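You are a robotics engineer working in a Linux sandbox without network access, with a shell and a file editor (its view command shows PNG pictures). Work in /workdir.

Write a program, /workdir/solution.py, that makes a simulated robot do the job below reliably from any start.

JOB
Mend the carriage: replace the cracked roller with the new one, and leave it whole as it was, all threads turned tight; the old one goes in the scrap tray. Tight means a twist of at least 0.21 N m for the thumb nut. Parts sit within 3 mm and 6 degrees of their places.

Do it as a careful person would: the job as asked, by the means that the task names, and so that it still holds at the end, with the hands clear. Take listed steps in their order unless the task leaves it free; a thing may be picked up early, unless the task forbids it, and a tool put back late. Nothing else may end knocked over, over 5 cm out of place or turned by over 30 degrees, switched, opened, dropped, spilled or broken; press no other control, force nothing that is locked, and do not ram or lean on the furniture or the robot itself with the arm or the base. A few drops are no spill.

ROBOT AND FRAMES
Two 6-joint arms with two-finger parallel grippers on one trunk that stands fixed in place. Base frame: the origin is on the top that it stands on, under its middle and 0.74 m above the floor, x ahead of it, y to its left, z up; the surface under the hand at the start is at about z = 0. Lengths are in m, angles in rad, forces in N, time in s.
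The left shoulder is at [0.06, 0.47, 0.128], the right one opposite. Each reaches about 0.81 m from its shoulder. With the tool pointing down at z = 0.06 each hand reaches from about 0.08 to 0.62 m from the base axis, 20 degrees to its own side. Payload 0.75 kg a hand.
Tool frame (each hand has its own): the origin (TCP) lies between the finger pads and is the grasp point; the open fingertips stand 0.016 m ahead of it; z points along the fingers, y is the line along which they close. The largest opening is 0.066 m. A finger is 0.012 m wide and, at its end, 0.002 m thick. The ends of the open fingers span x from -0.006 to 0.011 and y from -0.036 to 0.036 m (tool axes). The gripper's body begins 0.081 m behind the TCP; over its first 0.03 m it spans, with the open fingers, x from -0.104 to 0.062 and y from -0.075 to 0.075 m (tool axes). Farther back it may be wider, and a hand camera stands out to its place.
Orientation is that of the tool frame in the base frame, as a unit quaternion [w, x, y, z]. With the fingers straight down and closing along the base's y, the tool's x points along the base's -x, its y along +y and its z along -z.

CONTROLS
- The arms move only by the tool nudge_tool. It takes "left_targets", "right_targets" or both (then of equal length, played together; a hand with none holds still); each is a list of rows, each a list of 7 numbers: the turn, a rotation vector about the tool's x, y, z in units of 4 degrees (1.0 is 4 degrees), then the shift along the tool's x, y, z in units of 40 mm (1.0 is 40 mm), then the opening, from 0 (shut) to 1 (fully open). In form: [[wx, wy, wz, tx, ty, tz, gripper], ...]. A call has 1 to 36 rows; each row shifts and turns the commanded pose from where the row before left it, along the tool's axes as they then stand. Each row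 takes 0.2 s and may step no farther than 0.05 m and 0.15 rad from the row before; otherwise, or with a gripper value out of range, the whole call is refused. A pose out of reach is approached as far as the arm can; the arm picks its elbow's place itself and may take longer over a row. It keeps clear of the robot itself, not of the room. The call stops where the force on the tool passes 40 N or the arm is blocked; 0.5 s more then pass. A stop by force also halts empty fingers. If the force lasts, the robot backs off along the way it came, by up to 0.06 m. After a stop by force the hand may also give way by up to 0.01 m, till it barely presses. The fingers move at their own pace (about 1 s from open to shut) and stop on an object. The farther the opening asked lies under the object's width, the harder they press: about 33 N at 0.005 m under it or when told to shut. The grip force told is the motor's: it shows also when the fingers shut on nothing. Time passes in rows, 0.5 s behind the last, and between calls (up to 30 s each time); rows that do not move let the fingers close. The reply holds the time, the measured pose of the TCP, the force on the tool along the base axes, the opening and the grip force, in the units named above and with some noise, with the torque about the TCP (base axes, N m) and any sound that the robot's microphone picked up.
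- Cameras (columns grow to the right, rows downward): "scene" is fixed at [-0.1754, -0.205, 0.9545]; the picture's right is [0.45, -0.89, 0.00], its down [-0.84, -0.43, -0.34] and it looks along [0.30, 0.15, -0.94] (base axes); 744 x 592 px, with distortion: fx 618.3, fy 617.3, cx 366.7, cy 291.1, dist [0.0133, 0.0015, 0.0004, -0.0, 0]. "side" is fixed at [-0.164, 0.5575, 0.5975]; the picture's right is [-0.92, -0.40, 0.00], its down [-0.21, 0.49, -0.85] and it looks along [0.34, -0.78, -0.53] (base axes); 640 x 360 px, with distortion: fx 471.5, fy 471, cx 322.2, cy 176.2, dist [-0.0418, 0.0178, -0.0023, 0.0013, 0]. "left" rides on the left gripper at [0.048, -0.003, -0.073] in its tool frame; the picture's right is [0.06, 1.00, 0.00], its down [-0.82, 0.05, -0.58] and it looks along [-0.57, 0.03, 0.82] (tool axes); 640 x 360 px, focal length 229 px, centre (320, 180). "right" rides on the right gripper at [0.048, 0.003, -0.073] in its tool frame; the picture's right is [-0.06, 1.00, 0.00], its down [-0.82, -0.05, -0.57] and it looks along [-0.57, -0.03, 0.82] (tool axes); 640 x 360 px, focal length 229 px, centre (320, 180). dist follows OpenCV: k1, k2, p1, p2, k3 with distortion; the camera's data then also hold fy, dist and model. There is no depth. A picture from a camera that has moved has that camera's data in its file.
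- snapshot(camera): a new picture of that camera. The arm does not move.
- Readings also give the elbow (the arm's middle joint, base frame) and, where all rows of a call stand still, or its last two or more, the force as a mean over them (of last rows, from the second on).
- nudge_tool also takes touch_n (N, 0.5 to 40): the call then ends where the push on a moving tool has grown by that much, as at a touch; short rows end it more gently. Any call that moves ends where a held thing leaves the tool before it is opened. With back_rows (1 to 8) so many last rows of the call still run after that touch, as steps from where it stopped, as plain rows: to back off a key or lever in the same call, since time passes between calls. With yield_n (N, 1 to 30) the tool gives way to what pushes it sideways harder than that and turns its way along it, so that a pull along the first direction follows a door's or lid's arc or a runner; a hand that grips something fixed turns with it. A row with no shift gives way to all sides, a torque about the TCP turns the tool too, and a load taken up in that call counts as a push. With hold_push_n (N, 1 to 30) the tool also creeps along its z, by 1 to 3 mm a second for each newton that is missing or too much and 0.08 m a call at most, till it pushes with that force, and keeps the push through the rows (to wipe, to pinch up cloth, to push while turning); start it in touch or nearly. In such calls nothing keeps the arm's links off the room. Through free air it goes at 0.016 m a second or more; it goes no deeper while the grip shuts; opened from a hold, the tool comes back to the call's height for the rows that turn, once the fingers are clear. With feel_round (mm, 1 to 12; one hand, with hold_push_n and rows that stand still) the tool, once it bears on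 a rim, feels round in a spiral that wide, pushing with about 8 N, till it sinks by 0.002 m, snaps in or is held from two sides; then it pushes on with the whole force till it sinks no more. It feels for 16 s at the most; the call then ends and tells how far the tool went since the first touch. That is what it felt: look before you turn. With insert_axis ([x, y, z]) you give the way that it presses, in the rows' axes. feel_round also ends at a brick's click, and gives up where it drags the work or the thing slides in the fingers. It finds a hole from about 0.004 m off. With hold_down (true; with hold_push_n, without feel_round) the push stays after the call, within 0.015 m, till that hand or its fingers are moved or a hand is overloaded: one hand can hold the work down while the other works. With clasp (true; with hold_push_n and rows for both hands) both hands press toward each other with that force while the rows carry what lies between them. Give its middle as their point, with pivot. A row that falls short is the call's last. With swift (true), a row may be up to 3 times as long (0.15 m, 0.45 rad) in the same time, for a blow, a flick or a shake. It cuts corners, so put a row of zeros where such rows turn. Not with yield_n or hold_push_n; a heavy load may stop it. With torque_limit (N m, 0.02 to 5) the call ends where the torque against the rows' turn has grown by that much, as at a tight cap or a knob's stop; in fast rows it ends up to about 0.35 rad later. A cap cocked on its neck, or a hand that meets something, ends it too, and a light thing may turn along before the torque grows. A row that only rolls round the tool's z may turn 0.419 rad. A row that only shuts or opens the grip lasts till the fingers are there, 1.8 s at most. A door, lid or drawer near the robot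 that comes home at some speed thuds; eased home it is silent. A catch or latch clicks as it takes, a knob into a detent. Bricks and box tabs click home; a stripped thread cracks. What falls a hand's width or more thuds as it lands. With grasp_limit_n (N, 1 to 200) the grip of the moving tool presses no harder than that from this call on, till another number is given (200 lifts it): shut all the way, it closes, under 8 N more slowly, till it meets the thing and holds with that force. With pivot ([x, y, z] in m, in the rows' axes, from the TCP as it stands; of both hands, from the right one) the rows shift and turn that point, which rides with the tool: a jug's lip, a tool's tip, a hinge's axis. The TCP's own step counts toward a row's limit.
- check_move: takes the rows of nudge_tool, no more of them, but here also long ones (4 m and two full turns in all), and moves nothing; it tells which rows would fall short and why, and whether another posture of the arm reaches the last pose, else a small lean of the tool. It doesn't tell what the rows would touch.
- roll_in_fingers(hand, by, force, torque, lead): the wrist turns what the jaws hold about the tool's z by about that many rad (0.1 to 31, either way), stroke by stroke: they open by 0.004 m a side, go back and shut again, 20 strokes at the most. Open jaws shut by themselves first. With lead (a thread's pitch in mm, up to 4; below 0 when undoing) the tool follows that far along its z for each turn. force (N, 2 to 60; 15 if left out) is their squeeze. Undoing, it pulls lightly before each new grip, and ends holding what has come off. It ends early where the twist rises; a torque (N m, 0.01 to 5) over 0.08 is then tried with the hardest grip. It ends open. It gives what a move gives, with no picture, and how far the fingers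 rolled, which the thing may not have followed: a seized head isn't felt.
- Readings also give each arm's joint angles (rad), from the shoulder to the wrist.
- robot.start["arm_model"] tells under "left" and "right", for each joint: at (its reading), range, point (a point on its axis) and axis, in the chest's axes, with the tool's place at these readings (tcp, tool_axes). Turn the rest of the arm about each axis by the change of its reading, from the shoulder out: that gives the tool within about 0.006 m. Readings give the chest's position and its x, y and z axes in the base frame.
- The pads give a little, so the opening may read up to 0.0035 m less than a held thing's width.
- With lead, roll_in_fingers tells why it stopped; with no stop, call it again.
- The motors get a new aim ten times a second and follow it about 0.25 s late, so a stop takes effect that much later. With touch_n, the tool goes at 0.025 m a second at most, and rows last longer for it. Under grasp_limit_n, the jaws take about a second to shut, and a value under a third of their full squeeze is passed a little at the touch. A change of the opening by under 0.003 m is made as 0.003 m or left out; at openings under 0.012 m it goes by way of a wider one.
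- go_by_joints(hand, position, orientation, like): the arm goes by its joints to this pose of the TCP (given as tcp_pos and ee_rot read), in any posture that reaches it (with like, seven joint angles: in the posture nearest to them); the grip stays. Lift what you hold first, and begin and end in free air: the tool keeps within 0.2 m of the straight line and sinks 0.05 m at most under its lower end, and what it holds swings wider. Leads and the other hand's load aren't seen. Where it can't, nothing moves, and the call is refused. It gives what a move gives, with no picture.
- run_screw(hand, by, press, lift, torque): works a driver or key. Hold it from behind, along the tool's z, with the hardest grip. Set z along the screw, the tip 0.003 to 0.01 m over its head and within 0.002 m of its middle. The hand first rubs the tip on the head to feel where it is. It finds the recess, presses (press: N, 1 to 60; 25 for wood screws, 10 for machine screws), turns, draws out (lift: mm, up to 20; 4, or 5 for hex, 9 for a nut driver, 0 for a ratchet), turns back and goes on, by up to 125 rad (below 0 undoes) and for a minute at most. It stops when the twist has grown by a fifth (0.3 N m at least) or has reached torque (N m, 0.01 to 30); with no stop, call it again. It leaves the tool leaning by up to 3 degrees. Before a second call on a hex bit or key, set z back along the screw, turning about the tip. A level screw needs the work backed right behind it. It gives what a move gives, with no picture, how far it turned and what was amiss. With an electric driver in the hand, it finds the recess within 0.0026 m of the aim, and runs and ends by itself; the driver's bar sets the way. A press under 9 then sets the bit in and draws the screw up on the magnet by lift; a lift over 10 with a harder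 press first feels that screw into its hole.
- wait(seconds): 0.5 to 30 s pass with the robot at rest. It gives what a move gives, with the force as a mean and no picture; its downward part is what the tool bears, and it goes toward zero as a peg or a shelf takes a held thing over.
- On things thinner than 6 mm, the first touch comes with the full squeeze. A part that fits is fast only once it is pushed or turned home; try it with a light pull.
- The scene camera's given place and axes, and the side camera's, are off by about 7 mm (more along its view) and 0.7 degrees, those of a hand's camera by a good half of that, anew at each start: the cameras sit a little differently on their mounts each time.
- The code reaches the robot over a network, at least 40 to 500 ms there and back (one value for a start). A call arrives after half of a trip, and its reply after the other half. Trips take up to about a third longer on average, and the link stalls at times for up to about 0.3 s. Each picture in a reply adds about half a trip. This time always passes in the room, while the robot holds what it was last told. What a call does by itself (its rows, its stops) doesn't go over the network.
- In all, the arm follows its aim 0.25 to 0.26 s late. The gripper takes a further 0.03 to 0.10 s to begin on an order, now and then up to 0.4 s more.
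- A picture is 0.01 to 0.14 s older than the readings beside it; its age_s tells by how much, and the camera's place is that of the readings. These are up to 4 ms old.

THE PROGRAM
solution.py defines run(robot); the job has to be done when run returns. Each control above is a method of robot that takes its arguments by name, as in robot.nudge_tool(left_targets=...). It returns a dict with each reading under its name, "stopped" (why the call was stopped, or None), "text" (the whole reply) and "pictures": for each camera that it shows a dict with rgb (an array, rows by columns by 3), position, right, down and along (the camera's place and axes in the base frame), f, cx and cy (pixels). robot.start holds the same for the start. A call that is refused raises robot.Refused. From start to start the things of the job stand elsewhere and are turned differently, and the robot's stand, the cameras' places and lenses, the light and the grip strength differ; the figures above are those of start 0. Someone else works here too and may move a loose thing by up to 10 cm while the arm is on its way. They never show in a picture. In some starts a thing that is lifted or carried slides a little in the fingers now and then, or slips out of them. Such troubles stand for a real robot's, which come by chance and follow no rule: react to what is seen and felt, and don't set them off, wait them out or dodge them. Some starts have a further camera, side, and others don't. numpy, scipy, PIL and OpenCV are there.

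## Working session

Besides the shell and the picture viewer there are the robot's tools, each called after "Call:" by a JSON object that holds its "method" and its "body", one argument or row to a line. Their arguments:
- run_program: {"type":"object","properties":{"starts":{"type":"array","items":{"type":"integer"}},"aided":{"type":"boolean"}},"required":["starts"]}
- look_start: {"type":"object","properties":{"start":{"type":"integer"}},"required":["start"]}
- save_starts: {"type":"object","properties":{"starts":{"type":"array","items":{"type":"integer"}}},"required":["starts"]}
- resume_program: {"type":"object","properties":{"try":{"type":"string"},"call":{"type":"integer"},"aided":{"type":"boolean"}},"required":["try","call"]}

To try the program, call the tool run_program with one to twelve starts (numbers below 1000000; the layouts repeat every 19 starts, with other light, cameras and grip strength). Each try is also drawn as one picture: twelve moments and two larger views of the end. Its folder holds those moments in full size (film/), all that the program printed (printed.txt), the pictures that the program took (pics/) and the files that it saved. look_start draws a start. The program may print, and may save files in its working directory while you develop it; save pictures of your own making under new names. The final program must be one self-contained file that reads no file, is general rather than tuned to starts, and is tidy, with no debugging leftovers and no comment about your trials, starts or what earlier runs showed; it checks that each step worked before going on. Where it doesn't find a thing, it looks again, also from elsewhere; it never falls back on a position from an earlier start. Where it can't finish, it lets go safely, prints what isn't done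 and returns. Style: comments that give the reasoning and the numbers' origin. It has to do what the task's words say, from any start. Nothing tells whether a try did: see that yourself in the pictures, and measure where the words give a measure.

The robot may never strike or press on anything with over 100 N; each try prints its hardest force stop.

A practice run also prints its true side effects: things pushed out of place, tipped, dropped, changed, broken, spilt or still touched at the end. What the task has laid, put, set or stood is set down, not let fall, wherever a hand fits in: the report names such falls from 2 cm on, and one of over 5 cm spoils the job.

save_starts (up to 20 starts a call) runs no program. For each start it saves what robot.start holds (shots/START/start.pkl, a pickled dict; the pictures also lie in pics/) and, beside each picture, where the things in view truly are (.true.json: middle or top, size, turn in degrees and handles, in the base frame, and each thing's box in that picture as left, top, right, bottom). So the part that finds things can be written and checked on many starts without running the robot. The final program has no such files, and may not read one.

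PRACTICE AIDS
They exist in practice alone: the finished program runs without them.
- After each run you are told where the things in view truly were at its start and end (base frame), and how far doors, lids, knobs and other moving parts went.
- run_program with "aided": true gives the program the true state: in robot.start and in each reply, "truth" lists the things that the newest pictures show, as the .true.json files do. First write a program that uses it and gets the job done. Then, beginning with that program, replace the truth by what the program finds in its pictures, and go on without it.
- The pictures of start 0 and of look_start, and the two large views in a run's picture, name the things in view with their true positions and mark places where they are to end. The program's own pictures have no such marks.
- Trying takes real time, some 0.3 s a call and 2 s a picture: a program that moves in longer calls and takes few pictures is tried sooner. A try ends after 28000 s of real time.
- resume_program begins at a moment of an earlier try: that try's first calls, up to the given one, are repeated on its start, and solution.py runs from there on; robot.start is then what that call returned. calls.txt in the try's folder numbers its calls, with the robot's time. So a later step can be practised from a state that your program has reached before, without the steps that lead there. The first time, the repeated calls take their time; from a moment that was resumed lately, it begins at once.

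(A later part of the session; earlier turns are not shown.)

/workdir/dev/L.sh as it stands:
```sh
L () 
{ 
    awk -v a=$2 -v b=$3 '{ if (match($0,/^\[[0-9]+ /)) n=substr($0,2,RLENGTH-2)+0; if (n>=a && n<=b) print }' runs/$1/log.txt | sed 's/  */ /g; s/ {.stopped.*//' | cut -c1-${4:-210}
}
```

Call:
{"method": "run_program", "body": {
  "starts": [19,20,21,23,24,25,26,28,31,32,33,35],
  "aided": true
}}

```text
start 19: the program ran to its end; ended at 1089 s after 692 calls; force stops 0; side effects: none; picture: runs/012_start19/film.png
truly, at the start (base frame, m): roller middle [0.166, 0.1, 0.026], turned -90.0 degrees; roller middle [0.214, 0.1, 0.026], turned -90.0 degrees; roller middle [0.13, -0.077, 0.008], turned -24.0 degrees; roller middle [0.214, 0.02, 0.026], turned -90.0 degrees; cup deck middle [0.19, 0.06, 0.044], turned -90.0 degrees; rubber buffer middle [0.19, 0.13, 0.05], turned -90.0 degrees; rubber buffer middle [0.19, -0.01, 0.05], turned -90.0 degrees; thumb nut middle [0.19, 0.13, 0.065], turned -90.0 degrees; thumb nut middle [0.19, -0.01, 0.065], turned -90.0 degrees; cracked roller middle [0.166, 0.02, 0.026], turned -90.0 degrees; w scrap top [0.105, -0.311, 0.004], turned -115.0 degrees; leaflet middle [0.416, 0.025, 0.133], turned -93.0 degrees; carriage chassis middle [0.19, 0.06, 0.035], turned -90.0 degrees; scrap tray middle [0.105, -0.311, 0.013], turned -115.0 degrees
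truly, at the end (base frame, m): roller middle [0.166, 0.1, 0.026], turned -91.0 degrees; roller middle [0.214, 0.099, 0.026], turned -90.0 degrees; roller middle [0.166, 0.019, 0.026], turned -38.0 degrees; roller middle [0.214, 0.02, 0.026], turned -90.0 degrees; cup deck middle [0.191, 0.059, 0.044], turned -90.0 degrees; rubber buffer middle [0.19, 0.129, 0.05], turned -92.0 degrees; rubber buffer middle [0.189, -0.011, 0.05], turned -8.0 degrees; thumb nut middle [0.19, 0.13, 0.065], turned 4.0 degrees; thumb nut middle [0.19, -0.01, 0.065], turned 96.0 degrees; cracked roller middle [0.105, -0.309, 0.012], turned -43.0 degrees; w scrap top [0.105, -0.311, 0.004], turned -115.0 degrees; scrap tray middle [0.105, -0.311, 0.013], turned -115.0 degrees; green measure body middle [0.28, -0.725, 0.048], turned -102.0 degrees; short sight glass middle [0.155, -0.76, 0.018], turned 90.0 degrees; carriage chassis middle [0.19, 0.06, 0.035], turned -90.0 degrees; red measure body middle [0.28, -0.815, 0.042], turned -82.0 degrees
DONE call 687 sim 1088.9 real 1824 cpu 36

start 20: the program ran to its end; ended at 260 s after 143 calls; force stops 0; side effects: w nut1 is still touched; picture: runs/012_start20/film.png
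truly, at the start (base frame, m): roller middle [0.166, 0.1, 0.026], turned -90.0 degrees; roller middle [0.214, 0.1, 0.026], turned -90.0 degrees; roller middle [0.252, -0.097, 0.008], turned -123.0 degrees; roller middle [0.214, 0.02, 0.026], turned -90.0 degrees; cup deck middle [0.19, 0.06, 0.044], turned -90.0 degrees; rubber buffer middle [0.19, 0.13, 0.05], turned -90.0 degrees; rubber buffer middle [0.19, -0.01, 0.05], turned -90.0 degrees; thumb nut middle [0.19, 0.13, 0.065], turned -90.0 degrees; thumb nut middle [0.19, -0.01, 0.065], turned -90.0 degrees; cracked roller middle [0.166, 0.02, 0.026], turned -90.0 degrees; w scrap top [0.288, -0.245, 0.004], turned -67.0 degrees; leaflet middle [0.46, 0.122, 0.133], turned -74.0 degrees; scrap tray middle [0.288, -0.245, 0.013], turned -67.0 degrees; carriage chassis middle [0.19, 0.06, 0.035], turned -90.0 degrees
truly, at the end (base frame, m): roller middle [0.165, 0.1, 0.026], turned -90.0 degrees; roller middle [0.213, 0.1, 0.026], turned -90.0 degrees; roller middle [0.252, -0.097, 0.008], turned -123.0 degrees; roller middle [0.213, 0.02, 0.026], turned -90.0 degrees; cup deck middle [0.189, 0.06, 0.044], turned -90.0 degrees; rubber buffer middle [0.189, 0.13, 0.05], turned -90.0 degrees; rubber buffer middle [0.189, -0.01, 0.05], turned -90.0 degrees; thumb nut middle [0.189, 0.13, 0.065], turned -90.0 degrees; thumb nut middle [0.157, -0.11, 0.056], turned 143.0 degrees; cracked roller middle [0.165, 0.02, 0.026], turned -90.0 degrees; w scrap top [0.288, -0.245, 0.004], turned -67.0 degrees; carriage chassis middle [0.189, 0.06, 0.035], turned -90.0 degrees; scrap tray middle [0.288, -0.245, 0.013], turned -67.0 degrees; leaflet middle [0.46, 0.122, 0.133], turned -74.0 degrees
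FAILED Refused('row 1 steps farther than a row can; nothing moved') in taking off the right thumb nut and buffer call 142 sim 259.9 real 593 cpu 15

start 21: the program ran to its end; ended at 464 s after 277 calls; force stops 0; side effects: none; picture: runs/012_start21/film.png
truly, at the start (base frame, m): roller middle [0.166, 0.1, 0.026], turned -90.0 degrees; roller middle [0.214, 0.1, 0.026], turned -90.0 degrees; roller middle [0.134, -0.087, 0.008], turned -109.0 degrees; roller middle [0.214, 0.02, 0.026], turned -90.0 degrees; cup deck middle [0.19, 0.06, 0.044], turned -90.0 degrees; rubber buffer middle [0.19, 0.13, 0.05], turned -90.0 degrees; rubber buffer middle [0.19, -0.01, 0.05], turned -90.0 degrees; thumb nut middle [0.19, 0.13, 0.065], turned -90.0 degrees; thumb nut middle [0.19, -0.01, 0.065], turned -90.0 degrees; cracked roller middle [0.166, 0.02, 0.026], turned -90.0 degrees; w scrap top [0.064, -0.232, 0.004], turned -61.0 degrees; leaflet middle [0.496, 0.018, 0.133], turned -98.0 degrees; carriage chassis middle [0.19, 0.06, 0.035], turned -90.0 degrees; scrap tray middle [0.064, -0.232, 0.013], turned -61.0 degrees
truly, at the end (base frame, m): roller middle [0.166, 0.101, 0.026], turned -90.0 degrees; roller middle [0.214, 0.101, 0.026], turned -90.0 degrees; roller middle [0.134, -0.087, 0.008], turned -109.0 degrees; roller middle [0.214, 0.021, 0.026], turned -90.0 degrees; cup deck middle [0.191, 0.061, 0.044], turned -90.0 degrees; rubber buffer middle [0.021, 0.328, 0.018], turned -54.0 degrees; rubber buffer middle [0.244, -0.11, 0.007], turned -136.0 degrees; thumb nut middle [0.171, 0.234, 0.008], turned 31.0 degrees; thumb nut middle [0.182, -0.124, 0.008], turned 70.0 degrees; cracked roller middle [0.166, 0.021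, 0.026], turned -90.0 degrees; w scrap top [0.064, -0.232, 0.004], turned -61.0 degrees; scrap tray middle [0.064, -0.232, 0.013], turned -61.0 degrees; green measure body middle [0.28, -0.725, 0.048], turned -102.0 degrees; carriage chassis middle [0.19, 0.061, 0.035], turned -90.0 degrees; red measure body middle [0.28, -0.815, 0.042], turned -82.0 degrees
FAILED Trouble('the left arm cannot reach [0.25 0.39 0.42]') in taking off the left thumb nut and buffer call 276 sim 464.2 real 896 cpu 26

start 23: the program ran to its end; ended at 1045 s after 620 calls; force stops 0; side effects: none; picture: runs/012_start23/film.png
truly, at the start (base frame, m): roller middle [0.166, 0.1, 0.026], turned -90.0 degrees; roller middle [0.214, 0.1, 0.026], turned -90.0 degrees; roller middle [0.297, 0.106, 0.008], turned -116.0 degrees; roller middle [0.214, 0.02, 0.026], turned -90.0 degrees; cup deck middle [0.19, 0.06, 0.044], turned -90.0 degrees; rubber buffer middle [0.19, 0.13, 0.05], turned -90.0 degrees; rubber buffer middle [0.19, -0.01, 0.05], turned -90.0 degrees; thumb nut middle [0.19, 0.13, 0.065], turned -90.0 degrees; thumb nut middle [0.19, -0.01, 0.065], turned -90.0 degrees; cracked roller middle [0.166, 0.02, 0.026], turned -90.0 degrees; w scrap top [0.261, -0.2, 0.004], turned -92.0 degrees; leaflet middle [0.486, 0.035, 0.133], turned -87.0 degrees; carriage chassis middle [0.19, 0.06, 0.035], turned -90.0 degrees; scrap tray middle [0.261, -0.2, 0.013], turned -92.0 degrees
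truly, at the end (base frame, m): roller middle [0.166, 0.1, 0.026], turned -90.0 degrees; roller middle [0.214, 0.1, 0.026], turned -90.0 degrees; roller middle [0.166, 0.02, 0.026], turned -73.0 degrees; roller middle [0.214, 0.02, 0.026], turned -92.0 degrees; cup deck middle [0.191, 0.061, 0.044], turned -90.0 degrees; rubber buffer middle [0.19, 0.13, 0.05], turned -89.0 degrees; rubber buffer middle [0.19, -0.009, 0.05], turned -104.0 degrees; thumb nut middle [0.19, 0.13, 0.065], turned 82.0 degrees; thumb nut middle [0.19, -0.01, 0.065], turned 53.0 degrees; cracked roller middle [0.268, -0.204, 0.012], turned -165.0 degrees; w scrap top [0.261, -0.2, 0.004], turned -92.0 degrees; scrap tray middle [0.261, -0.2, 0.013], turned -92.0 degrees; green measure body middle [0.28, -0.725, 0.048], turned -102.0 degrees; short sight glass middle [0.155, -0.76, 0.018], turned 90.0 degrees; carriage chassis middle [0.19, 0.06, 0.035], turned -90.0 degrees; red measure body middle [0.28, -0.815, 0.042], turned -82.0 degrees
DONE call 615 sim 1045.1 real 1860 cpu 30

start 24: the program ran to its end; ended at 491 s after 276 calls; force stops 0; side effects: none; picture: runs/012_start24/film.png
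truly, at the start (base frame, m): roller middle [0.166, 0.05, 0.026], turned -90.0 degrees; roller middle [0.214, 0.05, 0.026], turned -90.0 degrees; roller middle [0.173, -0.246, 0.008], turned -166.0 degrees; roller middle [0.214, -0.03, 0.026], turned -90.0 degrees; cup deck middle [0.19, 0.01, 0.044], turned -90.0 degrees; rubber buffer middle [0.19, 0.08, 0.05], turned -90.0 degrees; rubber buffer middle [0.19, -0.06, 0.05], turned -90.0 degrees; thumb nut middle [0.19, 0.08, 0.065], turned -90.0 degrees; thumb nut middle [0.19, -0.06, 0.065], turned -90.0 degrees; cracked roller middle [0.166, -0.03, 0.026], turned -90.0 degrees; w scrap top [0.256, -0.372, 0.004], turned -90.0 degrees; scrap tray middle [0.256, -0.372, 0.013], turned -90.0 degrees; green measure body middle [0.28, -0.775, 0.048], turned -102.0 degrees
truly, at the end (base frame, m): roller middle [0.165, 0.05, 0.026], turned -90.0 degrees; roller middle [0.213, 0.05, 0.026], turned -90.0 degrees; roller middle [0.174, -0.248, 0.008], turned -166.0 degrees; roller middle [0.214, -0.03, 0.026], turned -90.0 degrees; cup deck middle [0.189, 0.009, 0.044], turned -90.0 degrees; rubber buffer middle [0.101, 0.201, 0.007], turned -151.0 degrees; rubber buffer middle [0.118, -0.178, 0.007], turned -176.0 degrees; thumb nut middle [0.176, 0.194, 0.008], turned -175.0 degrees; thumb nut middle [0.178, -0.162, 0.008], turned 132.0 degrees; cracked roller middle [0.166, -0.03, 0.026], turned -90.0 degrees; w scrap top [0.256, -0.372, 0.004], turned -90.0 degrees
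FAILED Refused('row 1 steps farther than a row can; nothing moved') in taking off the left thumb nut and buffer call 274 sim 491.0 real 883 cpu 26

start 25: the program ran to its end; ended at 1152 s after 681 calls; force stops 0; side effects: none; picture: runs/012_start25/film.png
truly, at the start (base frame, m): roller middle [0.166, 0.0, 0.026], turned -90.0 degrees; roller middle [0.214, 0.0, 0.026], turned -90.0 degrees; roller middle [0.217, -0.223, 0.008], turned 40.0 degrees; roller middle [0.214, -0.08, 0.026], turned -90.0 degrees; cup deck middle [0.19, -0.04, 0.044], turned -90.0 degrees; rubber buffer middle [0.19, 0.03, 0.05], turned -90.0 degrees; rubber buffer middle [0.19, -0.11, 0.05], turned -90.0 degrees; thumb nut middle [0.19, 0.03, 0.065], turned -90.0 degrees; thumb nut middle [0.19, -0.11, 0.065], turned -90.0 degrees; cracked roller middle [0.166, -0.08, 0.026], turned -90.0 degrees; w scrap top [0.041, -0.154, 0.004], turned -72.0 degrees
truly, at the end (base frame, m): roller middle [0.167, 0.0, 0.026], turned -91.0 degrees; roller middle [0.215, 0.0, 0.026], turned -91.0 degrees; roller middle [0.166, -0.079, 0.026], turned -95.0 degrees; roller middle [0.214, -0.08, 0.026], turned -90.0 degrees; cup deck middle [0.19, -0.039, 0.044], turned -90.0 degrees; rubber buffer middle [0.191, 0.03, 0.05], turned 29.0 degrees; rubber buffer middle [0.19, -0.109, 0.05], turned -87.0 degrees; thumb nut middle [0.19, 0.03, 0.065], turned -135.0 degrees; thumb nut middle [0.19, -0.11, 0.065], turned 80.0 degrees; cracked roller middle [0.042, -0.154, 0.012], turned -145.0 degrees; w scrap top [0.041, -0.154, 0.004], turned -72.0 degrees; scrap tray middle [0.041, -0.154, 0.013], turned -72.0 degrees; carriage chassis middle [0.19, -0.04, 0.035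], turned -90.0 degrees
DONE call 673 sim 1151.5 real 1916 cpu 49

start 26: the program ran to its end; ended at 594 s after 285 calls; force stops 0; side effects: none; picture: runs/012_start26/film.png
truly, at the start (base frame, m): roller middle [0.166, 0.1, 0.026], turned -90.0 degrees; roller middle [0.214, 0.1, 0.026], turned -90.0 degrees; roller middle [0.064, 0.082, 0.008], turned 132.0 degrees; roller middle [0.214, 0.02, 0.026], turned -90.0 degrees; cup deck middle [0.19, 0.06, 0.044], turned -90.0 degrees; rubber buffer middle [0.19, 0.13, 0.05], turned -90.0 degrees; rubber buffer middle [0.19, -0.01, 0.05], turned -90.0 degrees; thumb nut middle [0.19, 0.13, 0.065], turned -90.0 degrees; thumb nut middle [0.19, -0.01, 0.065], turned -90.0 degrees; cracked roller middle [0.166, 0.02, 0.026], turned -90.0 degrees; w scrap top [0.32, -0.231, 0.004], turned -60.0 degrees; leaflet middle [0.388, 0.172, 0.133], turned -99.0 degrees; scrap tray middle [0.32, -0.231, 0.013], turned -60.0 degrees; carriage chassis middle [0.19, 0.06, 0.035], turned -90.0 degrees
truly, at the end (base frame, m): roller middle [0.167, 0.1, 0.026], turned -90.0 degrees; roller middle [0.214, 0.099, 0.026], turned -90.0 degrees; roller middle [0.064, 0.082, 0.008], turned 132.0 degrees; roller middle [0.214, 0.02, 0.026], turned -90.0 degrees; cup deck middle [0.026, 0.194, 0.008], turned 180.0 degrees; rubber buffer middle [0.133, 0.285, 0.007], turned -90.0 degrees; rubber buffer middle [0.211, -0.162, 0.007], turned -71.0 degrees; thumb nut middle [0.176, 0.241, 0.008], turned 132.0 degrees; thumb nut middle [0.165, -0.118, 0.008], turned -44.0 degrees; cracked roller middle [0.166, 0.02, 0.026], turned -90.0 degrees; w scrap top [0.32, -0.231, 0.004], turned -60.0 degrees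; scrap tray middle [0.32, -0.231, 0.013], turned -60.0 degrees; leaflet middle [0.388, 0.172, 0.133], turned -99.0 degrees; green measure body middle [0.28, -0.725, 0.048], turned -102.0 degrees; carriage chassis middle [0.19, 0.06, 0.035], turned -90.0 degrees; red measure body middle [0.28, -0.815, 0.042], turned -82.0 degrees
FAILED Trouble('there is no free place for the deck') in taking off the deck call 283 sim 593.7 real 1009 cpu 27

start 28: the program ran to its end; ended at 1420 s after 846 calls; force stops 0; side effects: none; picture: runs/012_start28/film.png
truly, at the start (base frame, m): roller middle [0.166, 0.05, 0.026], turned -90.0 degrees; roller middle [0.214, 0.05, 0.026], turned -90.0 degrees; roller middle [0.148, -0.187, 0.008], turned -180.0 degrees; roller middle [0.214, -0.03, 0.026], turned -90.0 degrees; cup deck middle [0.19, 0.01, 0.044], turned -90.0 degrees; rubber buffer middle [0.19, 0.08, 0.05], turned -90.0 degrees; rubber buffer middle [0.19, -0.06, 0.05], turned -90.0 degrees; thumb nut middle [0.19, 0.08, 0.065], turned -90.0 degrees; thumb nut middle [0.19, -0.06, 0.065], turned -90.0 degrees; cracked roller middle [0.166, -0.03, 0.026], turned -90.0 degrees; w scrap top [0.298, -0.365, 0.004], turned -82.0 degrees; carriage chassis middle [0.19, 0.01, 0.035], turned -90.0 degrees; leaflet middle [0.451, 0.085, 0.133], turned -95.0 degrees; scrap tray middle [0.298, -0.365, 0.013], turned -82.0 degrees
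truly, at the end (base frame, m): roller middle [0.167, 0.05, 0.026], turned -92.0 degrees; roller middle [0.215, 0.049, 0.026], turned -92.0 degrees; roller middle [0.166, -0.03, 0.026], turned 66.0 degrees; roller middle [0.214, -0.031, 0.026], turned -92.0 degrees; cup deck middle [0.19, 0.011, 0.044], turned -90.0 degrees; rubber buffer middle [0.191, 0.079, 0.05], turned -91.0 degrees; rubber buffer middle [0.19, -0.059, 0.05], turned -117.0 degrees; thumb nut middle [0.19, 0.08, 0.065], turned 106.0 degrees; thumb nut middle [0.19, -0.06, 0.065], turned 22.0 degrees; cracked roller middle [0.302, -0.367, 0.012], turned -152.0 degrees; w scrap top [0.301, -0.363, 0.004], turned -81.0 degrees; scrap tray middle [0.301, -0.363, 0.013], turned -81.0 degrees; leaflet middle [0.451, 0.085, 0.133], turned -95.0 degrees
DONE call 840 sim 1419.7 real 2214 cpu 82

start 31: the program ran to its end; ended at 544 s after 307 calls; force stops 0; side effects: none; picture: runs/012_start31/film.png
truly, at the start (base frame, m): roller middle [0.116, 0.05, 0.026], turned -90.0 degrees; roller middle [0.164, 0.05, 0.026], turned -90.0 degrees; roller middle [0.047, -0.084, 0.008], turned 75.0 degrees; roller middle [0.164, -0.03, 0.026], turned -90.0 degrees; cup deck middle [0.14, 0.01, 0.044], turned -90.0 degrees; rubber buffer middle [0.14, 0.08, 0.05], turned -90.0 degrees; rubber buffer middle [0.14, -0.06, 0.05], turned -90.0 degrees; thumb nut middle [0.14, 0.08, 0.065], turned -90.0 degrees; thumb nut middle [0.14, -0.06, 0.065], turned -90.0 degrees; cracked roller middle [0.116, -0.03, 0.026], turned -90.0 degrees; w scrap top [0.181, -0.231, 0.004], turned -80.0 degrees; leaflet middle [0.337, 0.128, 0.133], turned -90.0 degrees; carriage chassis middle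 [0.14, 0.01, 0.035], turned -90.0 degrees; scrap tray middle [0.181, -0.231, 0.013], turned -80.0 degrees
truly, at the end (base frame, m): roller middle [0.116, 0.049, 0.026], turned -90.0 degrees; roller middle [0.164, 0.05, 0.026], turned -90.0 degrees; roller middle [0.059, -0.106, 0.008], turned 75.0 degrees; roller middle [0.164, -0.03, 0.026], turned -90.0 degrees; cup deck middle [0.111, 0.266, 0.008], turned -180.0 degrees; rubber buffer middle [0.065, 0.178, 0.007], turned -134.0 degrees; rubber buffer middle [0.073, -0.21, 0.007], turned -113.0 degrees; thumb nut middle [0.125, 0.191, 0.008], turned 36.0 degrees; thumb nut middle [0.091, -0.151, 0.008], turned -64.0 degrees; cracked roller middle [0.182, -0.234, 0.012], turned -165.0 degrees; w scrap top [0.181, -0.231, 0.004], turned -80.0 degrees; carriage chassis middle [0.14, 0.01, 0.035], turned -90.0 degrees; scrap tray middle [0.181, -0.231, 0.013], turned -80.0 degrees; leaflet middle [0.337, 0.128, 0.133], turned -90.0 degrees; green measure body middle [0.23, -0.775, 0.048], turned -102.0 degrees
FAILED Trouble('the left arm cannot reach [-0.08 -0.11  0.12]') in putting the new roller on call 306 sim 544.1 real 955 cpu 22

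start 32: the program ran to its end; ended at 950 s after 567 calls; force stops 0; side effects: none; picture: runs/012_start32/film.png
truly, at the start (base frame, m): roller middle [0.166, 0.1, 0.026], turned -90.0 degrees; roller middle [0.214, 0.1, 0.026], turned -90.0 degrees; roller middle [0.315, 0.182, 0.008], turned -26.0 degrees; roller middle [0.214, 0.02, 0.026], turned -90.0 degrees; cup deck middle [0.19, 0.06, 0.044], turned -90.0 degrees; rubber buffer middle [0.19, 0.13, 0.05], turned -90.0 degrees; rubber buffer middle [0.19, -0.01, 0.05], turned -90.0 degrees; thumb nut middle [0.19, 0.13, 0.065], turned -90.0 degrees; thumb nut middle [0.19, -0.01, 0.065], turned -90.0 degrees; cracked roller middle [0.166, 0.02, 0.026], turned -90.0 degrees; w scrap top [0.224, -0.179, 0.004], turned 0.0 degrees; leaflet middle [0.516, 0.062, 0.133], turned -88.0 degrees; scrap tray middle [0.224, -0.179, 0.013], turned 0.0 degrees; carriage chassis middle [0.19, 0.06, 0.035], turned -90.0 degrees
truly, at the end (base frame, m): roller middle [0.166, 0.1, 0.026], turned -90.0 degrees; roller middle [0.215, 0.1, 0.026], turned -90.0 degrees; roller middle [0.166, 0.02, 0.026], turned 27.0 degrees; roller middle [0.214, 0.02, 0.026], turned -90.0 degrees; cup deck middle [0.191, 0.059, 0.044], turned -90.0 degrees; rubber buffer middle [0.191, 0.129, 0.05], turned -90.0 degrees; rubber buffer middle [0.19, -0.011, 0.05], turned -91.0 degrees; thumb nut middle [0.19, 0.13, 0.065], turned 44.0 degrees; thumb nut middle [0.19, -0.01, 0.065], turned 80.0 degrees; cracked roller middle [0.228, -0.179, 0.012], turned -90.0 degrees; w scrap top [0.224, -0.179, 0.004], turned 0.0 degrees; scrap tray middle [0.224, -0.179, 0.013], turned 0.0 degrees; short sight glass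 middle [0.155, -0.76, 0.018], turned 90.0 degrees; carriage chassis middle [0.19, 0.06, 0.035], turned -90.0 degrees; red measure body middle [0.28, -0.815, 0.042], turned -82.0 degrees
DONE call 565 sim 949.9 real 1725 cpu 33

start 33: the program ran to its end; ended at 1242 s after 789 calls; force stops 0; side effects: none; picture: runs/012_start33/film.png
truly, at the start (base frame, m): roller middle [0.166, 0.0, 0.026], turned -90.0 degrees; roller middle [0.214, 0.0, 0.026], turned -90.0 degrees; roller middle [0.3, -0.068, 0.008], turned -153.0 degrees; roller middle [0.214, -0.08, 0.026], turned -90.0 degrees; cup deck middle [0.19, -0.04, 0.044], turned -90.0 degrees; rubber buffer middle [0.19, 0.03, 0.05], turned -90.0 degrees; rubber buffer middle [0.19, -0.11, 0.05], turned -90.0 degrees; thumb nut middle [0.19, 0.03, 0.065], turned -90.0 degrees; thumb nut middle [0.19, -0.11, 0.065], turned -90.0 degrees; cracked roller middle [0.166, -0.08, 0.026], turned -90.0 degrees; w scrap top [0.129, -0.244, 0.004], turned 74.0 degrees; carriage chassis middle [0.19, -0.04, 0.035], turned -90.0 degrees; leaflet middle [0.501, -0.107, 0.133], turned -95.0 degrees; scrap tray middle [0.129, -0.244, 0.013], turned 74.0 degrees
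truly, at the end (base frame, m): roller middle [0.166, 0.0, 0.026], turned -91.0 degrees; roller middle [0.214, -0.001, 0.026], turned -89.0 degrees; roller middle [0.166, -0.08, 0.026], turned -123.0 degrees; roller middle [0.214, -0.08, 0.026], turned -89.0 degrees; cup deck middle [0.191, -0.04, 0.044], turned -90.0 degrees; rubber buffer middle [0.19, 0.029, 0.05], turned 0.0 degrees; rubber buffer middle [0.189, -0.109, 0.05], turned 148.0 degrees; thumb nut middle [0.19, 0.03, 0.065], turned 0.0 degrees; thumb nut middle [0.19, -0.11, 0.065], turned 7.0 degrees; cracked roller middle [0.133, -0.244, 0.012], turned -29.0 degrees; w scrap top [0.129, -0.246, 0.004], turned 74.0 degrees; scrap tray middle [0.129, -0.246, 0.013], turned 74.0 degrees; leaflet middle [0.501, -0.107, 0.133], turned -95.0 degrees; carriage chassis middle [0.19, -0.04, 0.035], turned -90.0 degrees
DONE call 785 sim 1241.7 real 2022 cpu 66

start 35: the program ran to its end; ended at 546 s after 255 calls; force stops 0; side effects: none; picture: runs/012_start35/film.png
truly, at the start (base frame, m): roller middle [0.166, 0.1, 0.026], turned -90.0 degrees; roller middle [0.214, 0.1, 0.026], turned -90.0 degrees; roller middle [0.092, -0.121, 0.008], turned -180.0 degrees; roller middle [0.214, 0.02, 0.026], turned -90.0 degrees; cup deck middle [0.19, 0.06, 0.044], turned -90.0 degrees; rubber buffer middle [0.19, 0.13, 0.05], turned -90.0 degrees; rubber buffer middle [0.19, -0.01, 0.05], turned -90.0 degrees; thumb nut middle [0.19, 0.13, 0.065], turned -90.0 degrees; thumb nut middle [0.19, -0.01, 0.065], turned -90.0 degrees; cracked roller middle [0.166, 0.02, 0.026], turned -90.0 degrees; w scrap top [0.244, -0.176, 0.004], turned 126.0 degrees; leaflet middle [0.46, -0.038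, 0.133], turned -94.0 degrees; carriage chassis middle [0.19, 0.06, 0.035], turned -90.0 degrees; scrap tray middle [0.244, -0.176, 0.013], turned 126.0 degrees
truly, at the end (base frame, m): roller middle [0.166, 0.1, 0.026], turned -90.0 degrees; roller middle [0.214, 0.101, 0.026], turned -90.0 degrees; roller middle [0.092, -0.121, 0.008], turned -180.0 degrees; roller middle [0.214, 0.021, 0.026], turned -90.0 degrees; cup deck middle [0.251, 0.29, 0.008], turned -90.0 degrees; rubber buffer middle [0.115, 0.219, 0.007], turned -115.0 degrees; rubber buffer middle [0.163, -0.232, 0.007], turned -105.0 degrees; thumb nut middle [0.173, 0.247, 0.008], turned 45.0 degrees; thumb nut middle [0.121, -0.171, 0.008], turned 45.0 degrees; cracked roller middle [0.054, -0.013, 0.015], turned -8.0 degrees; w scrap top [0.244, -0.176, 0.004], turned 126.0 degrees; scrap tray middle [0.244, -0.176, 0.013], turned 126.0 degrees; green measure body middle [0.28, -0.725, 0.048], turned -102.0 degrees; carriage chassis middle [0.19, 0.061, 0.035], turned -90.0 degrees; red measure body middle [0.28, -0.815, 0.042], turned -82.0 degrees
FAILED Trouble('the right arm cannot reach [-0.01 -0.07  0.31]') in putting the cracked roller in the scrap tray call 254 sim 545.7 real 933 cpu 21
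```

```bash
cd /workdir; . dev/L.sh; for s in 20 24; do echo "=== $s"; grep -v "look\|settle\|^ \|Traceback\|roll " runs/012_start$s/log.txt | sed 's/  */ /g' | cut -c1-230 | tail -22; done; grep -h UNDO runs/012_*/log.txt
```

```text
=== 20
[119 211s] on post right thumb nut [ -0.4 -70. 63.3] tilt [0.1 0.2] yaw -0.0 n 86 0.97 true [ 0. -70. 63.] tilt 0 yaw 262.0
[123 217s] grip 26.7 32.3 N [ 0.3 -70.7 83.7] tilt [0.2 0.2] yaw 89.6 F [-0.1 -1.1 -0.7]
[125 219s] held right thumb nut [ -1.1 -72.1 76.8] tilt [0. 0.9] yaw -0.1 hand [ 0.3 -0.1 20.2] [ 0.6 -0.2] shares [0.87] true [ -1. -72. 76.] tilt 0 yaw 262.0
[125 219s] SET_DOWN right [ -24.9 -176.5 0. ] tilt [0. 0.] yaw -0.0 1.5708
[126 224s] ! nudge_tool {} -> INJECTED DROP of right thumb nut row 7/12 {}
the right thumb nut slipped out of the fingers; trying again
[128 227s] SEARCH right thumb nut
[131 230s] spot right thumb nut [ -43.2 -114.8 0. ] tilt [0. 0.] yaw -0.0 1.48 
[131 230s] locate right thumb nut True [ -42.4 -116.7 16. ] tilt [ 0.1 -0.1] yaw -179.8 T 180 shares [0.23 0.33 0.26 0.23 0.72 0.94] true [ -42. -116. 0.] tilt 180 yaw -12.0
[131 230s] best grip right [ -47.6 -121.9 18.1] tilt [-23.7 -24. ] yaw -134.8 4.0
[131 230s] best grip left [ -47.4 -119.6 19.2] tilt [-22.4 -13.2] yaw -149.8 2.5
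[131 230s] TAKE right right thumb nut
[131 230s] best grip right [ -47.6 -121.9 18.1] tilt [-23.7 -24. ] yaw -134.8 4.0
[134 242s] spot right thumb nut [ -42.3 -116.5 0. ] tilt [0. 0.] yaw -0.0 1.50 
[134 242s] locate right thumb nut True [ -42.8 -116.8 16. ] tilt [-0.1 -0.1] yaw 180.0 T 180 shares [0. 0. 0. 0. 0.64 0.92] true [ -42. -116. 0.] tilt 180 yaw -12.0
[134 242s] best grip right [ -48. -122. 18.1] tilt [-23.9 -23.9] yaw -135.0 4.0
[137 247s] grip 26.9 32.8 N [ -47.6 -120.5 17.8] tilt [-23.8 -24.2] yaw -134.9 F [0.7 1.9 0.6]
[139 249s] held right thumb nut [ -42.9 -118. 30.2] tilt [-0.2 0.1] yaw 179.8 hand [ 4.1 -0.1 5.1] [-34. 0.3] shares [0.98] true [ -42. -118. 14.] tilt 180 yaw -12.0
[139 249s] SET_DOWN right [ -24.9 -176.5 0. ] tilt [0. 0.] yaw -0.0 0.2618
[141 260s] ! nudge_tool {} -> None {'right hand out of reach, approached as far as the arm can': "row 9 (row 9: the arm can't take that pose from this posture; short by 0.008 m and 0.07 rad)"}
Refused: row 1 steps farther than a row can; nothing moved
FAILED Refused('row 1 steps farther than a row can; nothing moved') in taking off the right thumb nut and buffer
=== 24
[263 470s] grip 34.7 32.3 N [ 0.4 131.6 32. ] tilt [ -9.8 -15.8] yaw 40.8 F [0.5 4.6 3.6]
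[265 472s] held left buffer [ -4.2 124.1 22.3] tilt [-43.7 -37. ] yaw 40.2 hand [ 7.6 -0.1 11.4] [-54.8 -0.1] shares [0.73 0.73 0.73 0.17] true [ 2. 129. 15.] tilt 90 yaw 219.0
[265 472s] best grip left None -1000.0
[265 472s] best grip left None -1000.0
[265 472s] best grip left None -1000.0
[265 472s] best grip left None -1000.0
[265 472s] best grip left None -1000.0
[265 472s] best grip left None -1000.0
[265 472s] best grip left None -1000.0
[265 472s] best grip left None -1000.0
[265 472s] best grip left None -1000.0
[265 472s] SET_DOWN right [-88.9 216.5 0. ] tilt [0. 0.] yaw -0.0 0.7854
[266 478s] ! nudge_tool {} -> None {'right hand out of reach, approached as far as the arm can': "row 14 (row 14: the arm would meet the robot's body; short by 0.012 m and 0.052 rad)", 'the right forearm leant on something, up to 
[267 479s] ! nudge_tool {} -> None {'right hand out of reach, approached as far as the arm can': "row 1 (row 1: the arm would meet the robot's body; short by 0.011 m and 0.052 rad)"}
[267 479s] arrived right off [ 19.4 -12.8 16.9]
[268 479s] held left buffer [-73.8 199.1 67. ] tilt [35.1 34.3] yaw 45.1 hand [ 7.5 -0.1 11.7] [-54.9 -0.2] shares [1.] true [-68. 203. 64.] tilt 121 yaw -79.0
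[269 480s] ! nudge_tool {} -> None {'right hand out of reach, approached as far as the arm can': "row 1 (row 1: the arm would meet the robot's body; short by 0.012 m and 0.017 rad)"}
[270 481s] ! nudge_tool {} -> None {'right hand out of reach, approached as far as the arm can': "row 1 (row 1: the arm would meet the robot's body; short by 0.007 m and 0.017 rad)"}
[270 481s] move [-76.7 196.6 81. ] tilt [-29.3 -30.8] yaw 45.3 off [ 19.8 -12.4 54.3] F [0.6 0.2 0.9]
[272 484s] SEARCH left buffer
Refused: row 1 steps farther than a row can; nothing moved
FAILED Refused('row 1 steps farther than a row can; nothing moved') in taking off the left thumb nut and buffer
[55 90s] UNDO before [ 0.04 -0.07 -0.17 -0.18 -0.07 -0.05 -0.03 -0.06 -0.13 -0.11 -0.12 -0.06 -0.1  -0.09 -0.04 -0.09 -0.05 -0.05 -0.05 -0.09 -0.07 -0.07 -0.04 -0.06 -0.06 -0.07 -0.09 -0.07 -0.05 -0.08 -0.05]
[57 84s] UNDO before [-0.04 -0.08 -0.08 -0.06 -0.12 -0.08 -0.06 -0.13 -0.07 -0.07 -0.08 -0.12 -0.12 -0.05 -0.08 -0.01 -0.05 -0.06 -0.1  -0.04 -0.11 -0.08 -0.08 -0.05 -0.09 -0.08 -0.06 -0.09 -0.1  -0.11 -0.09]
```

```bash
cd /workdir; for s in 21 31 35; do echo "=== $s"; grep -v "look\|settle\|^ \|Traceback\|roll " runs/012_start$s/log.txt | sed 's/  */ /g' | cut -c1-200 | tail -22; done
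```

```text
=== 21
[268 449s] best grip right None -1000.0
[268 449s] TAKE left left buffer
[268 449s] best grip left None -1000.0
the left hand found no grip on the left buffer; trying again
[270 453s] best grip left None -1000.0
[270 453s] best grip right None -1000.0
[270 453s] TAKE left left buffer
[270 453s] best grip left None -1000.0
the left hand found no grip on the left buffer; trying again
[272 456s] ! nudge_tool {} -> None {'left hand out of reach, approached as far as the arm can': 'row 3 (row 3: joint 5 at its end (1 is at the shoulder); short by 0.009 m and 0.0 rad)'}
[272 456s] best grip left None -1000.0
[272 456s] best grip right None -1000.0
[272 456s] TAKE left left buffer
[272 456s] best grip left None -1000.0
the left hand found no grip on the left buffer; trying again
<run_path>.Mishap: the left hand found no grip on the left buffer

During handling of the above exception, another exception occurred:

<run_path>.Trouble: the left arm cannot reach [0.25 0.39 0.42]
the left arm cannot reach [0.25 0.4 0.42]
FAILED Trouble('the left arm cannot reach [0.25 0.39 0.42]') in taking off the left thumb nut and buffer
=== 31
[277 493s] SET_DOWN right [ 43. -245. 4.] tilt [0. 0.] yaw 10.0 0.2618 
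[280 500s] held cracked roller [ 42.7 -246.6 32.6] tilt [0.4 0.4] yaw -75.2 hand [-0.9 0. 17.5] [0.6 0.1] shares [1.] true [ 42. -247. 32.] tilt 0 yaw -75.0
[282 504s] move [ 41.2 -244.1 22.6] tilt [-0.6 -0.2] yaw 15.5 off [-0.7 1.2 1.4] F [0. 0. 4.5]
[285 507s] PUT_BACK right new roller
[285 507s] best grip right [-93. -93. 19.] tilt [-0. -0.] yaw 90.0 0.5
[285 507s] best grip left [-93. -93. 19.] tilt [-0. -0.] yaw -60.0 4.6
[285 507s] TAKE left new roller
[285 507s] best grip left [-93. -93. 19.] tilt [-0. -0.] yaw -60.0 4.6
[290 520s] spot new roller [-92. -98. 0.] tilt [0. 0.] yaw -0.0 1.39 
[290 520s] locate new roller True [-93. -93.9 0.1] tilt [ 0.1 -0.2] yaw 0.3 T 0 shares [0.2 0.27 0.38 0.39 0.19 0.31 0.2 0.88] true [-93. -94. 0.] tilt 0 yaw 165.0
[290 520s] best grip left [-93. -94. 19.1] tilt [ 0.1 -0.2] yaw -59.7 4.9
[294 526s] grip 28.0 33.2 N [-92.3 -92.9 17.9] tilt [ 0.4 -0.7] yaw -59.6 F [ 0.7 1.8 -0.5]
[296 528s] held new roller [-91.5 -94.1 11.2] tilt [ 0.1 -1.4] yaw 0.3 hand [-1.9 0.1 17.4] [0.1 0.3] shares [0.93] true [-91. -94. 12.] tilt 0 yaw 165.0
[296 528s] best grip right None -1000.0
[296 528s] best grip right None -1000.0
[296 528s] SET_DOWN left [ -80.5 -115.4 0. ] tilt [0. 0.] yaw -0.0 -1.0472
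[299 534s] held new roller [ -80.9 -116.6 35.7] tilt [-0. 0.8] yaw 0.1 hand [-2.1 0. 17.7] [-0. 0.1] shares [1.] true [ -81. -116. 37.] tilt 2 yaw 165.0
[301 538s] move [ -82.1 -114.2 17.6] tilt [ 0.1 -0.1] yaw -59.8 off [-0.5 -0.6 0.6] F [ 0.8 -2.9 8.1]
[304 541s] TAKE right new roller
<run_path>.Trouble: the left arm cannot reach [-0.08 -0.11 0.12]
the left arm cannot reach [-0.08 -0.11 0.12]
FAILED Trouble('the left arm cannot reach [-0.08 -0.11 0.12]') in putting the new roller on
=== 35
[246 527s] best grip right None -1000.0
[246 527s] best grip left None -1000.0
[246 527s] TAKE right cracked roller
[246 527s] best grip right None -1000.0
the right hand found no grip on the cracked roller; trying again
[248 531s] best grip right None -1000.0
[248 531s] best grip left None -1000.0
[248 531s] TAKE right cracked roller
[248 531s] best grip right None -1000.0
the right hand found no grip on the cracked roller; trying again
[250 536s] best grip right None -1000.0
[250 536s] best grip left None -1000.0
[250 536s] TAKE right cracked roller
[250 536s] best grip right None -1000.0
the right hand found no grip on the cracked roller; trying again
<run_path>.Mishap: the right hand found no grip on the cracked roller

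During handling of the above exception, another exception occurred:

<run_path>.Trouble: the right arm cannot reach [-0.01 -0.07 0.31]
the right arm cannot reach [-0.01 -0.07 0.31]
FAILED Trouble('the right arm cannot reach [-0.01 -0.07 0.31]') in putting the cracked roller in the scrap tray
```

```bash
cd /workdir; . dev/L.sh; echo == 26; grep -v "look\|settle\|^ \|Traceback\|roll " runs/012_start26/log.txt | sed 's/  */ /g' | cut -c1-200 | grep -A60 "PUT_ASIDE left deck" | grep -v "best grip" | head -50; echo == 35;  grep -v "look\|settle\|^ \|Traceback\|roll " runs/012_start35/log.txt | sed 's/  */ /g' | cut -c1-200 | grep -A22 "PUT_IN_TRAY"; echo == 21;  grep -v "look\|settle\|^ \|Traceback\|roll " runs/012_start21/log.txt | sed 's/  */ /g' | cut -c1-200 | grep -A26 "PUT_ASIDE left left buffer"
```

```text
== 26
[241 488s] PUT_ASIDE left deck
[241 488s] TAKE left deck
[244 495s] on post deck [-0.3 0.3 35.5] tilt [ 0.3 -0. ] yaw -0.1 n 103 0.94 true [ 0. 1. 36.] tilt 0 yaw 0.0
[250 505s] grip 57.2 32.7 N [-0.5 -0.7 60.3] tilt [0.3 0.7] yaw -0.1 F [-1.1 2.1 0.7]
[252 508s] held deck [ 1.2 -3. 72.3] tilt [-0. 0.5] yaw -0.1 hand [-0.7 0.1 23.7] [-0.1 0.5] shares [0.99] true [ 1. -3. 73.] tilt 1 yaw 0.0
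[252 508s] SET_DOWN left [-133.5 179.5 0. ] tilt [0. 0.] yaw -0.0 -0.0024
[253 515s] ! nudge_tool {} -> INJECTED DROP of deck row 10/22 {}
the deck slipped out of the fingers; trying again
[255 519s] SEARCH deck
[258 525s] spot deck [-67. 81.1 0. ] tilt [ 0. -0.] yaw -2.0 0.67 
[258 525s] locate deck True [-65. 84.8 7.8] tilt [-15.4 0.8] yaw -3.8 T 16 shares [0.23 0.32 0.33 0.4 0.33 0.47 0.34 0.34 0.29 0.42 0.75 1. 1. 1. 1. 0.99] true [-67. 84. 7.] tilt 16 yaw -4.0
[258 525s] TAKE left deck
[261 537s] spot deck [-63.3 85.8 0. ] tilt [ 0. -0.] yaw -2.0 0.82 
[261 537s] locate deck True [-66.1 84.4 7.9] tilt [-15.6 0.4] yaw -3.8 T 16 shares [0.47 0.19 0.18 0.42 0.22 0.29 0.29 0.42 0.22 0.39 0.41 0.4 0.26 0.34 0.56 0.55] true [-67. 84. 7.] tilt 16 yaw -4.0
[264 545s] grip 57.2 32.8 N [-73.1 85.2 32. ] tilt [-15.6 0.2] yaw -3.7 F [ 0.4 -1.3 0.4]
[266 547s] held deck [-65.5 85.4 21. ] tilt [-15.6 0.4] yaw -3.4 hand [-0.9 -0.1 26.5] [-0.1 -0.3] shares [1.] true [-68. 85. 22.] tilt 16 yaw -3.0
[266 547s] SET_DOWN left [-133.5 179.5 0. ] tilt [0. 0.] yaw -0.0 -0.0017
[269 554s] held deck [-134.3 177.9 34.3] tilt [ 0.3 -0.3] yaw -0.0 hand [-0.9 -0.1 26.5] [ 0. -0.3] shares [0.95] true [-134. 178. 35.] tilt 1 yaw 0.0
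[269 554s] bare False
[269 554s] SET_DOWN left [-163.1 134.3 0. ] tilt [0. 0.] yaw 90.0 -1.572
[272 562s] held deck [-163.2 136.4 35.1] tilt [-0. -0.6] yaw -89.9 hand [-0.8 -0.1 26.5] [ 0.1 -0.3] shares [1.] true [-164. 136. 36.] tilt 0 yaw -90.0
[272 562s] bare False
<run_path>.Trouble: there is no free place for the deck
[272 562s] SET_DOWN left [-133.5 179.5 0. ] tilt [0. 0.] yaw -0.0 -0.0019
[275 570s] held deck [-132.5 182.4 33. ] tilt [-0.2 -0.9] yaw -0.0 hand [-0.8 -0.1 26.5] [ 0. -0.2] shares [0.97] true [-133. 182. 34.] tilt 1 yaw 0.0
[275 570s] bare False
[275 570s] SET_DOWN left [-163.1 134.3 0. ] tilt [0. 0.] yaw 90.0 -1.5722
[278 579s] held deck [-163.9 134.3 35.8] tilt [-0.1 0.1] yaw -90.4 hand [-0.8 -0.1 26.5] [ 0.2 -0.3] shares [0.99] true [-164. 134. 37.] tilt 0 yaw 270.0
[278 579s] bare False
there is no free place for the deck
[279 584s] move [-164.7 135.5 26.7] tilt [-0.3 -0.1] yaw -90.6 off [-0.7 0.3 -0.1] F [ 0.8 0.4 -0.3]
FAILED Trouble('there is no free place for the deck') in taking off the deck
== 35
[224 485s] PUT_IN_TRAY right cracked roller
[224 485s] TAKE right cracked roller
[227 490s] on post cracked roller [-24.2 -39.8 17.6] tilt [0.2 0.9] yaw 0.4 n 75 0.87 true [-24. -40. 18.] tilt 0 yaw 0.0
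[232 498s] grip 28.7 33.1 N [-24.1 -39.2 35.7] tilt [0.1 0. ] yaw 90.5 F [ 1. -1. -0.3]
[234 501s] held cracked roller [-25. -38.4 39.8] tilt [0.2 1. ] yaw 0.4 hand [-0.3 0. 17.5] [0.8 0. ] shares [0.9] true [-25. -38. 40.] tilt 0 yaw 0.0
[234 501s] SET_DOWN right [ 55. -233. 4.] tilt [0. 0.] yaw 34.0 -2.618 
[235 506s] ! nudge_tool {} -> INJECTED DROP of cracked roller row 5/27 {}
the cracked roller slipped out of the fingers; trying again
[237 510s] SEARCH cracked roller
[240 513s] spot cracked roller [-141.2 -72.2 0. ] tilt [0. 0.] yaw -0.0 0.86 
[240 513s] locate cracked roller True [-132.2 -66.3 14.9] tilt [ -7.6 -56.4] yaw -97.6 T 84 shares [0.43 0.41 0.28 0.2 0.32 0.28 0.35 0.43 0.88 0.84 0.9 0.81 0.91 0.93 0.91 0.55] true [-136. -73. 7.] 
[240 513s] best grip right None -1000.0
[240 513s] best grip left None -1000.0
[240 513s] TAKE right cracked roller
[240 513s] best grip right None -1000.0
the right hand found no grip on the cracked roller; trying again
[242 519s] best grip right None -1000.0
[242 519s] best grip left None -1000.0
[242 519s] TAKE right cracked roller
[242 519s] best grip right None -1000.0
the right hand found no grip on the cracked roller; trying again
[244 523s] best grip right None -1000.0
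[244 523s] best grip left None -1000.0
== 21
[234 391s] PUT_ASIDE left left buffer
[234 391s] TAKE left left buffer
[237 395s] on post left buffer [ 0.1 69.5 42.4] tilt [-0.1 0.3] yaw -0.0 n 44 0.96 true [ 0. 70. 43.] tilt 0 yaw 0.0
[240 399s] grip 35.3 32.7 N [ 0.7 68.8 61.4] tilt [0.1 0.1] yaw -89.9 F [ 1.1 -1.7 -0.6]
[242 402s] held left buffer [ 1.3 70.8 71.4] tilt [-0.7 1.2] yaw 0.1 hand [ 1. 0. 19.1] [-1. 0.4] shares [0.91] true [ 1. 71. 72.] tilt 0 yaw 0.0
[242 402s] SET_DOWN left [-62.8 219.9 0. ] tilt [0. 0.] yaw -0.0 -1.5708
[243 406s] ! nudge_tool {} -> INJECTED DROP of left buffer row 3/17 {}
the left buffer slipped out of the fingers; trying again
[245 409s] SEARCH left buffer
[248 412s] spot left buffer [ -56.1 -134.4 0. ] tilt [0. 0.] yaw -0.0 0.36 
[248 412s] spot left buffer [-26.1 -54.4 0. ] tilt [0. 0.] yaw -0.0 0.31 
[248 412s] spot left buffer None 0.21 
[248 412s] locate left buffer False [-17.2 112.5 76.1] tilt [-0.5 1.2] yaw 0.1 T 0 shares [0.14 0.08 0.16 0.11 0.2 0.2 0.19 0.22 0.05 0.25 0.17 0.28 0.48 0.44 0.52 0.08] true [-169. 268. 11.] tilt 90 
[251 418s] spot left buffer [249.1 377.1 0. ] tilt [0. 0.] yaw -0.0 0.66 true [-169. 268. 11.] tilt 90 yaw 36.0
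[254 423s] spot left buffer [258.2 162.2 0. ] tilt [0. 0.] yaw -0.0 0.85 
[254 423s] locate left buffer True [267.7 178.1 16.9] tilt [-47.5 -19.9] yaw -159.5 T 64 shares [0.45 0.44 0.36 0.39 0.44 0.49 0.38 0.24 0.5 0.72 0.38 0.72 0.38 0.35 0.46 0.42] true [ 54. -170. 0.] ti
[254 423s] best grip left None -1000.0
[254 423s] best grip right None -1000.0
[254 423s] TAKE left left buffer
[254 423s] best grip left None -1000.0
the left hand found no grip on the left buffer; trying again
[256 427s] best grip left None -1000.0
[256 427s] best grip right None -1000.0
[256 427s] TAKE left left buffer
[256 427s] best grip left None -1000.0
the left hand found no grip on the left buffer; trying again
[258 431s] best grip left None -1000.0
```

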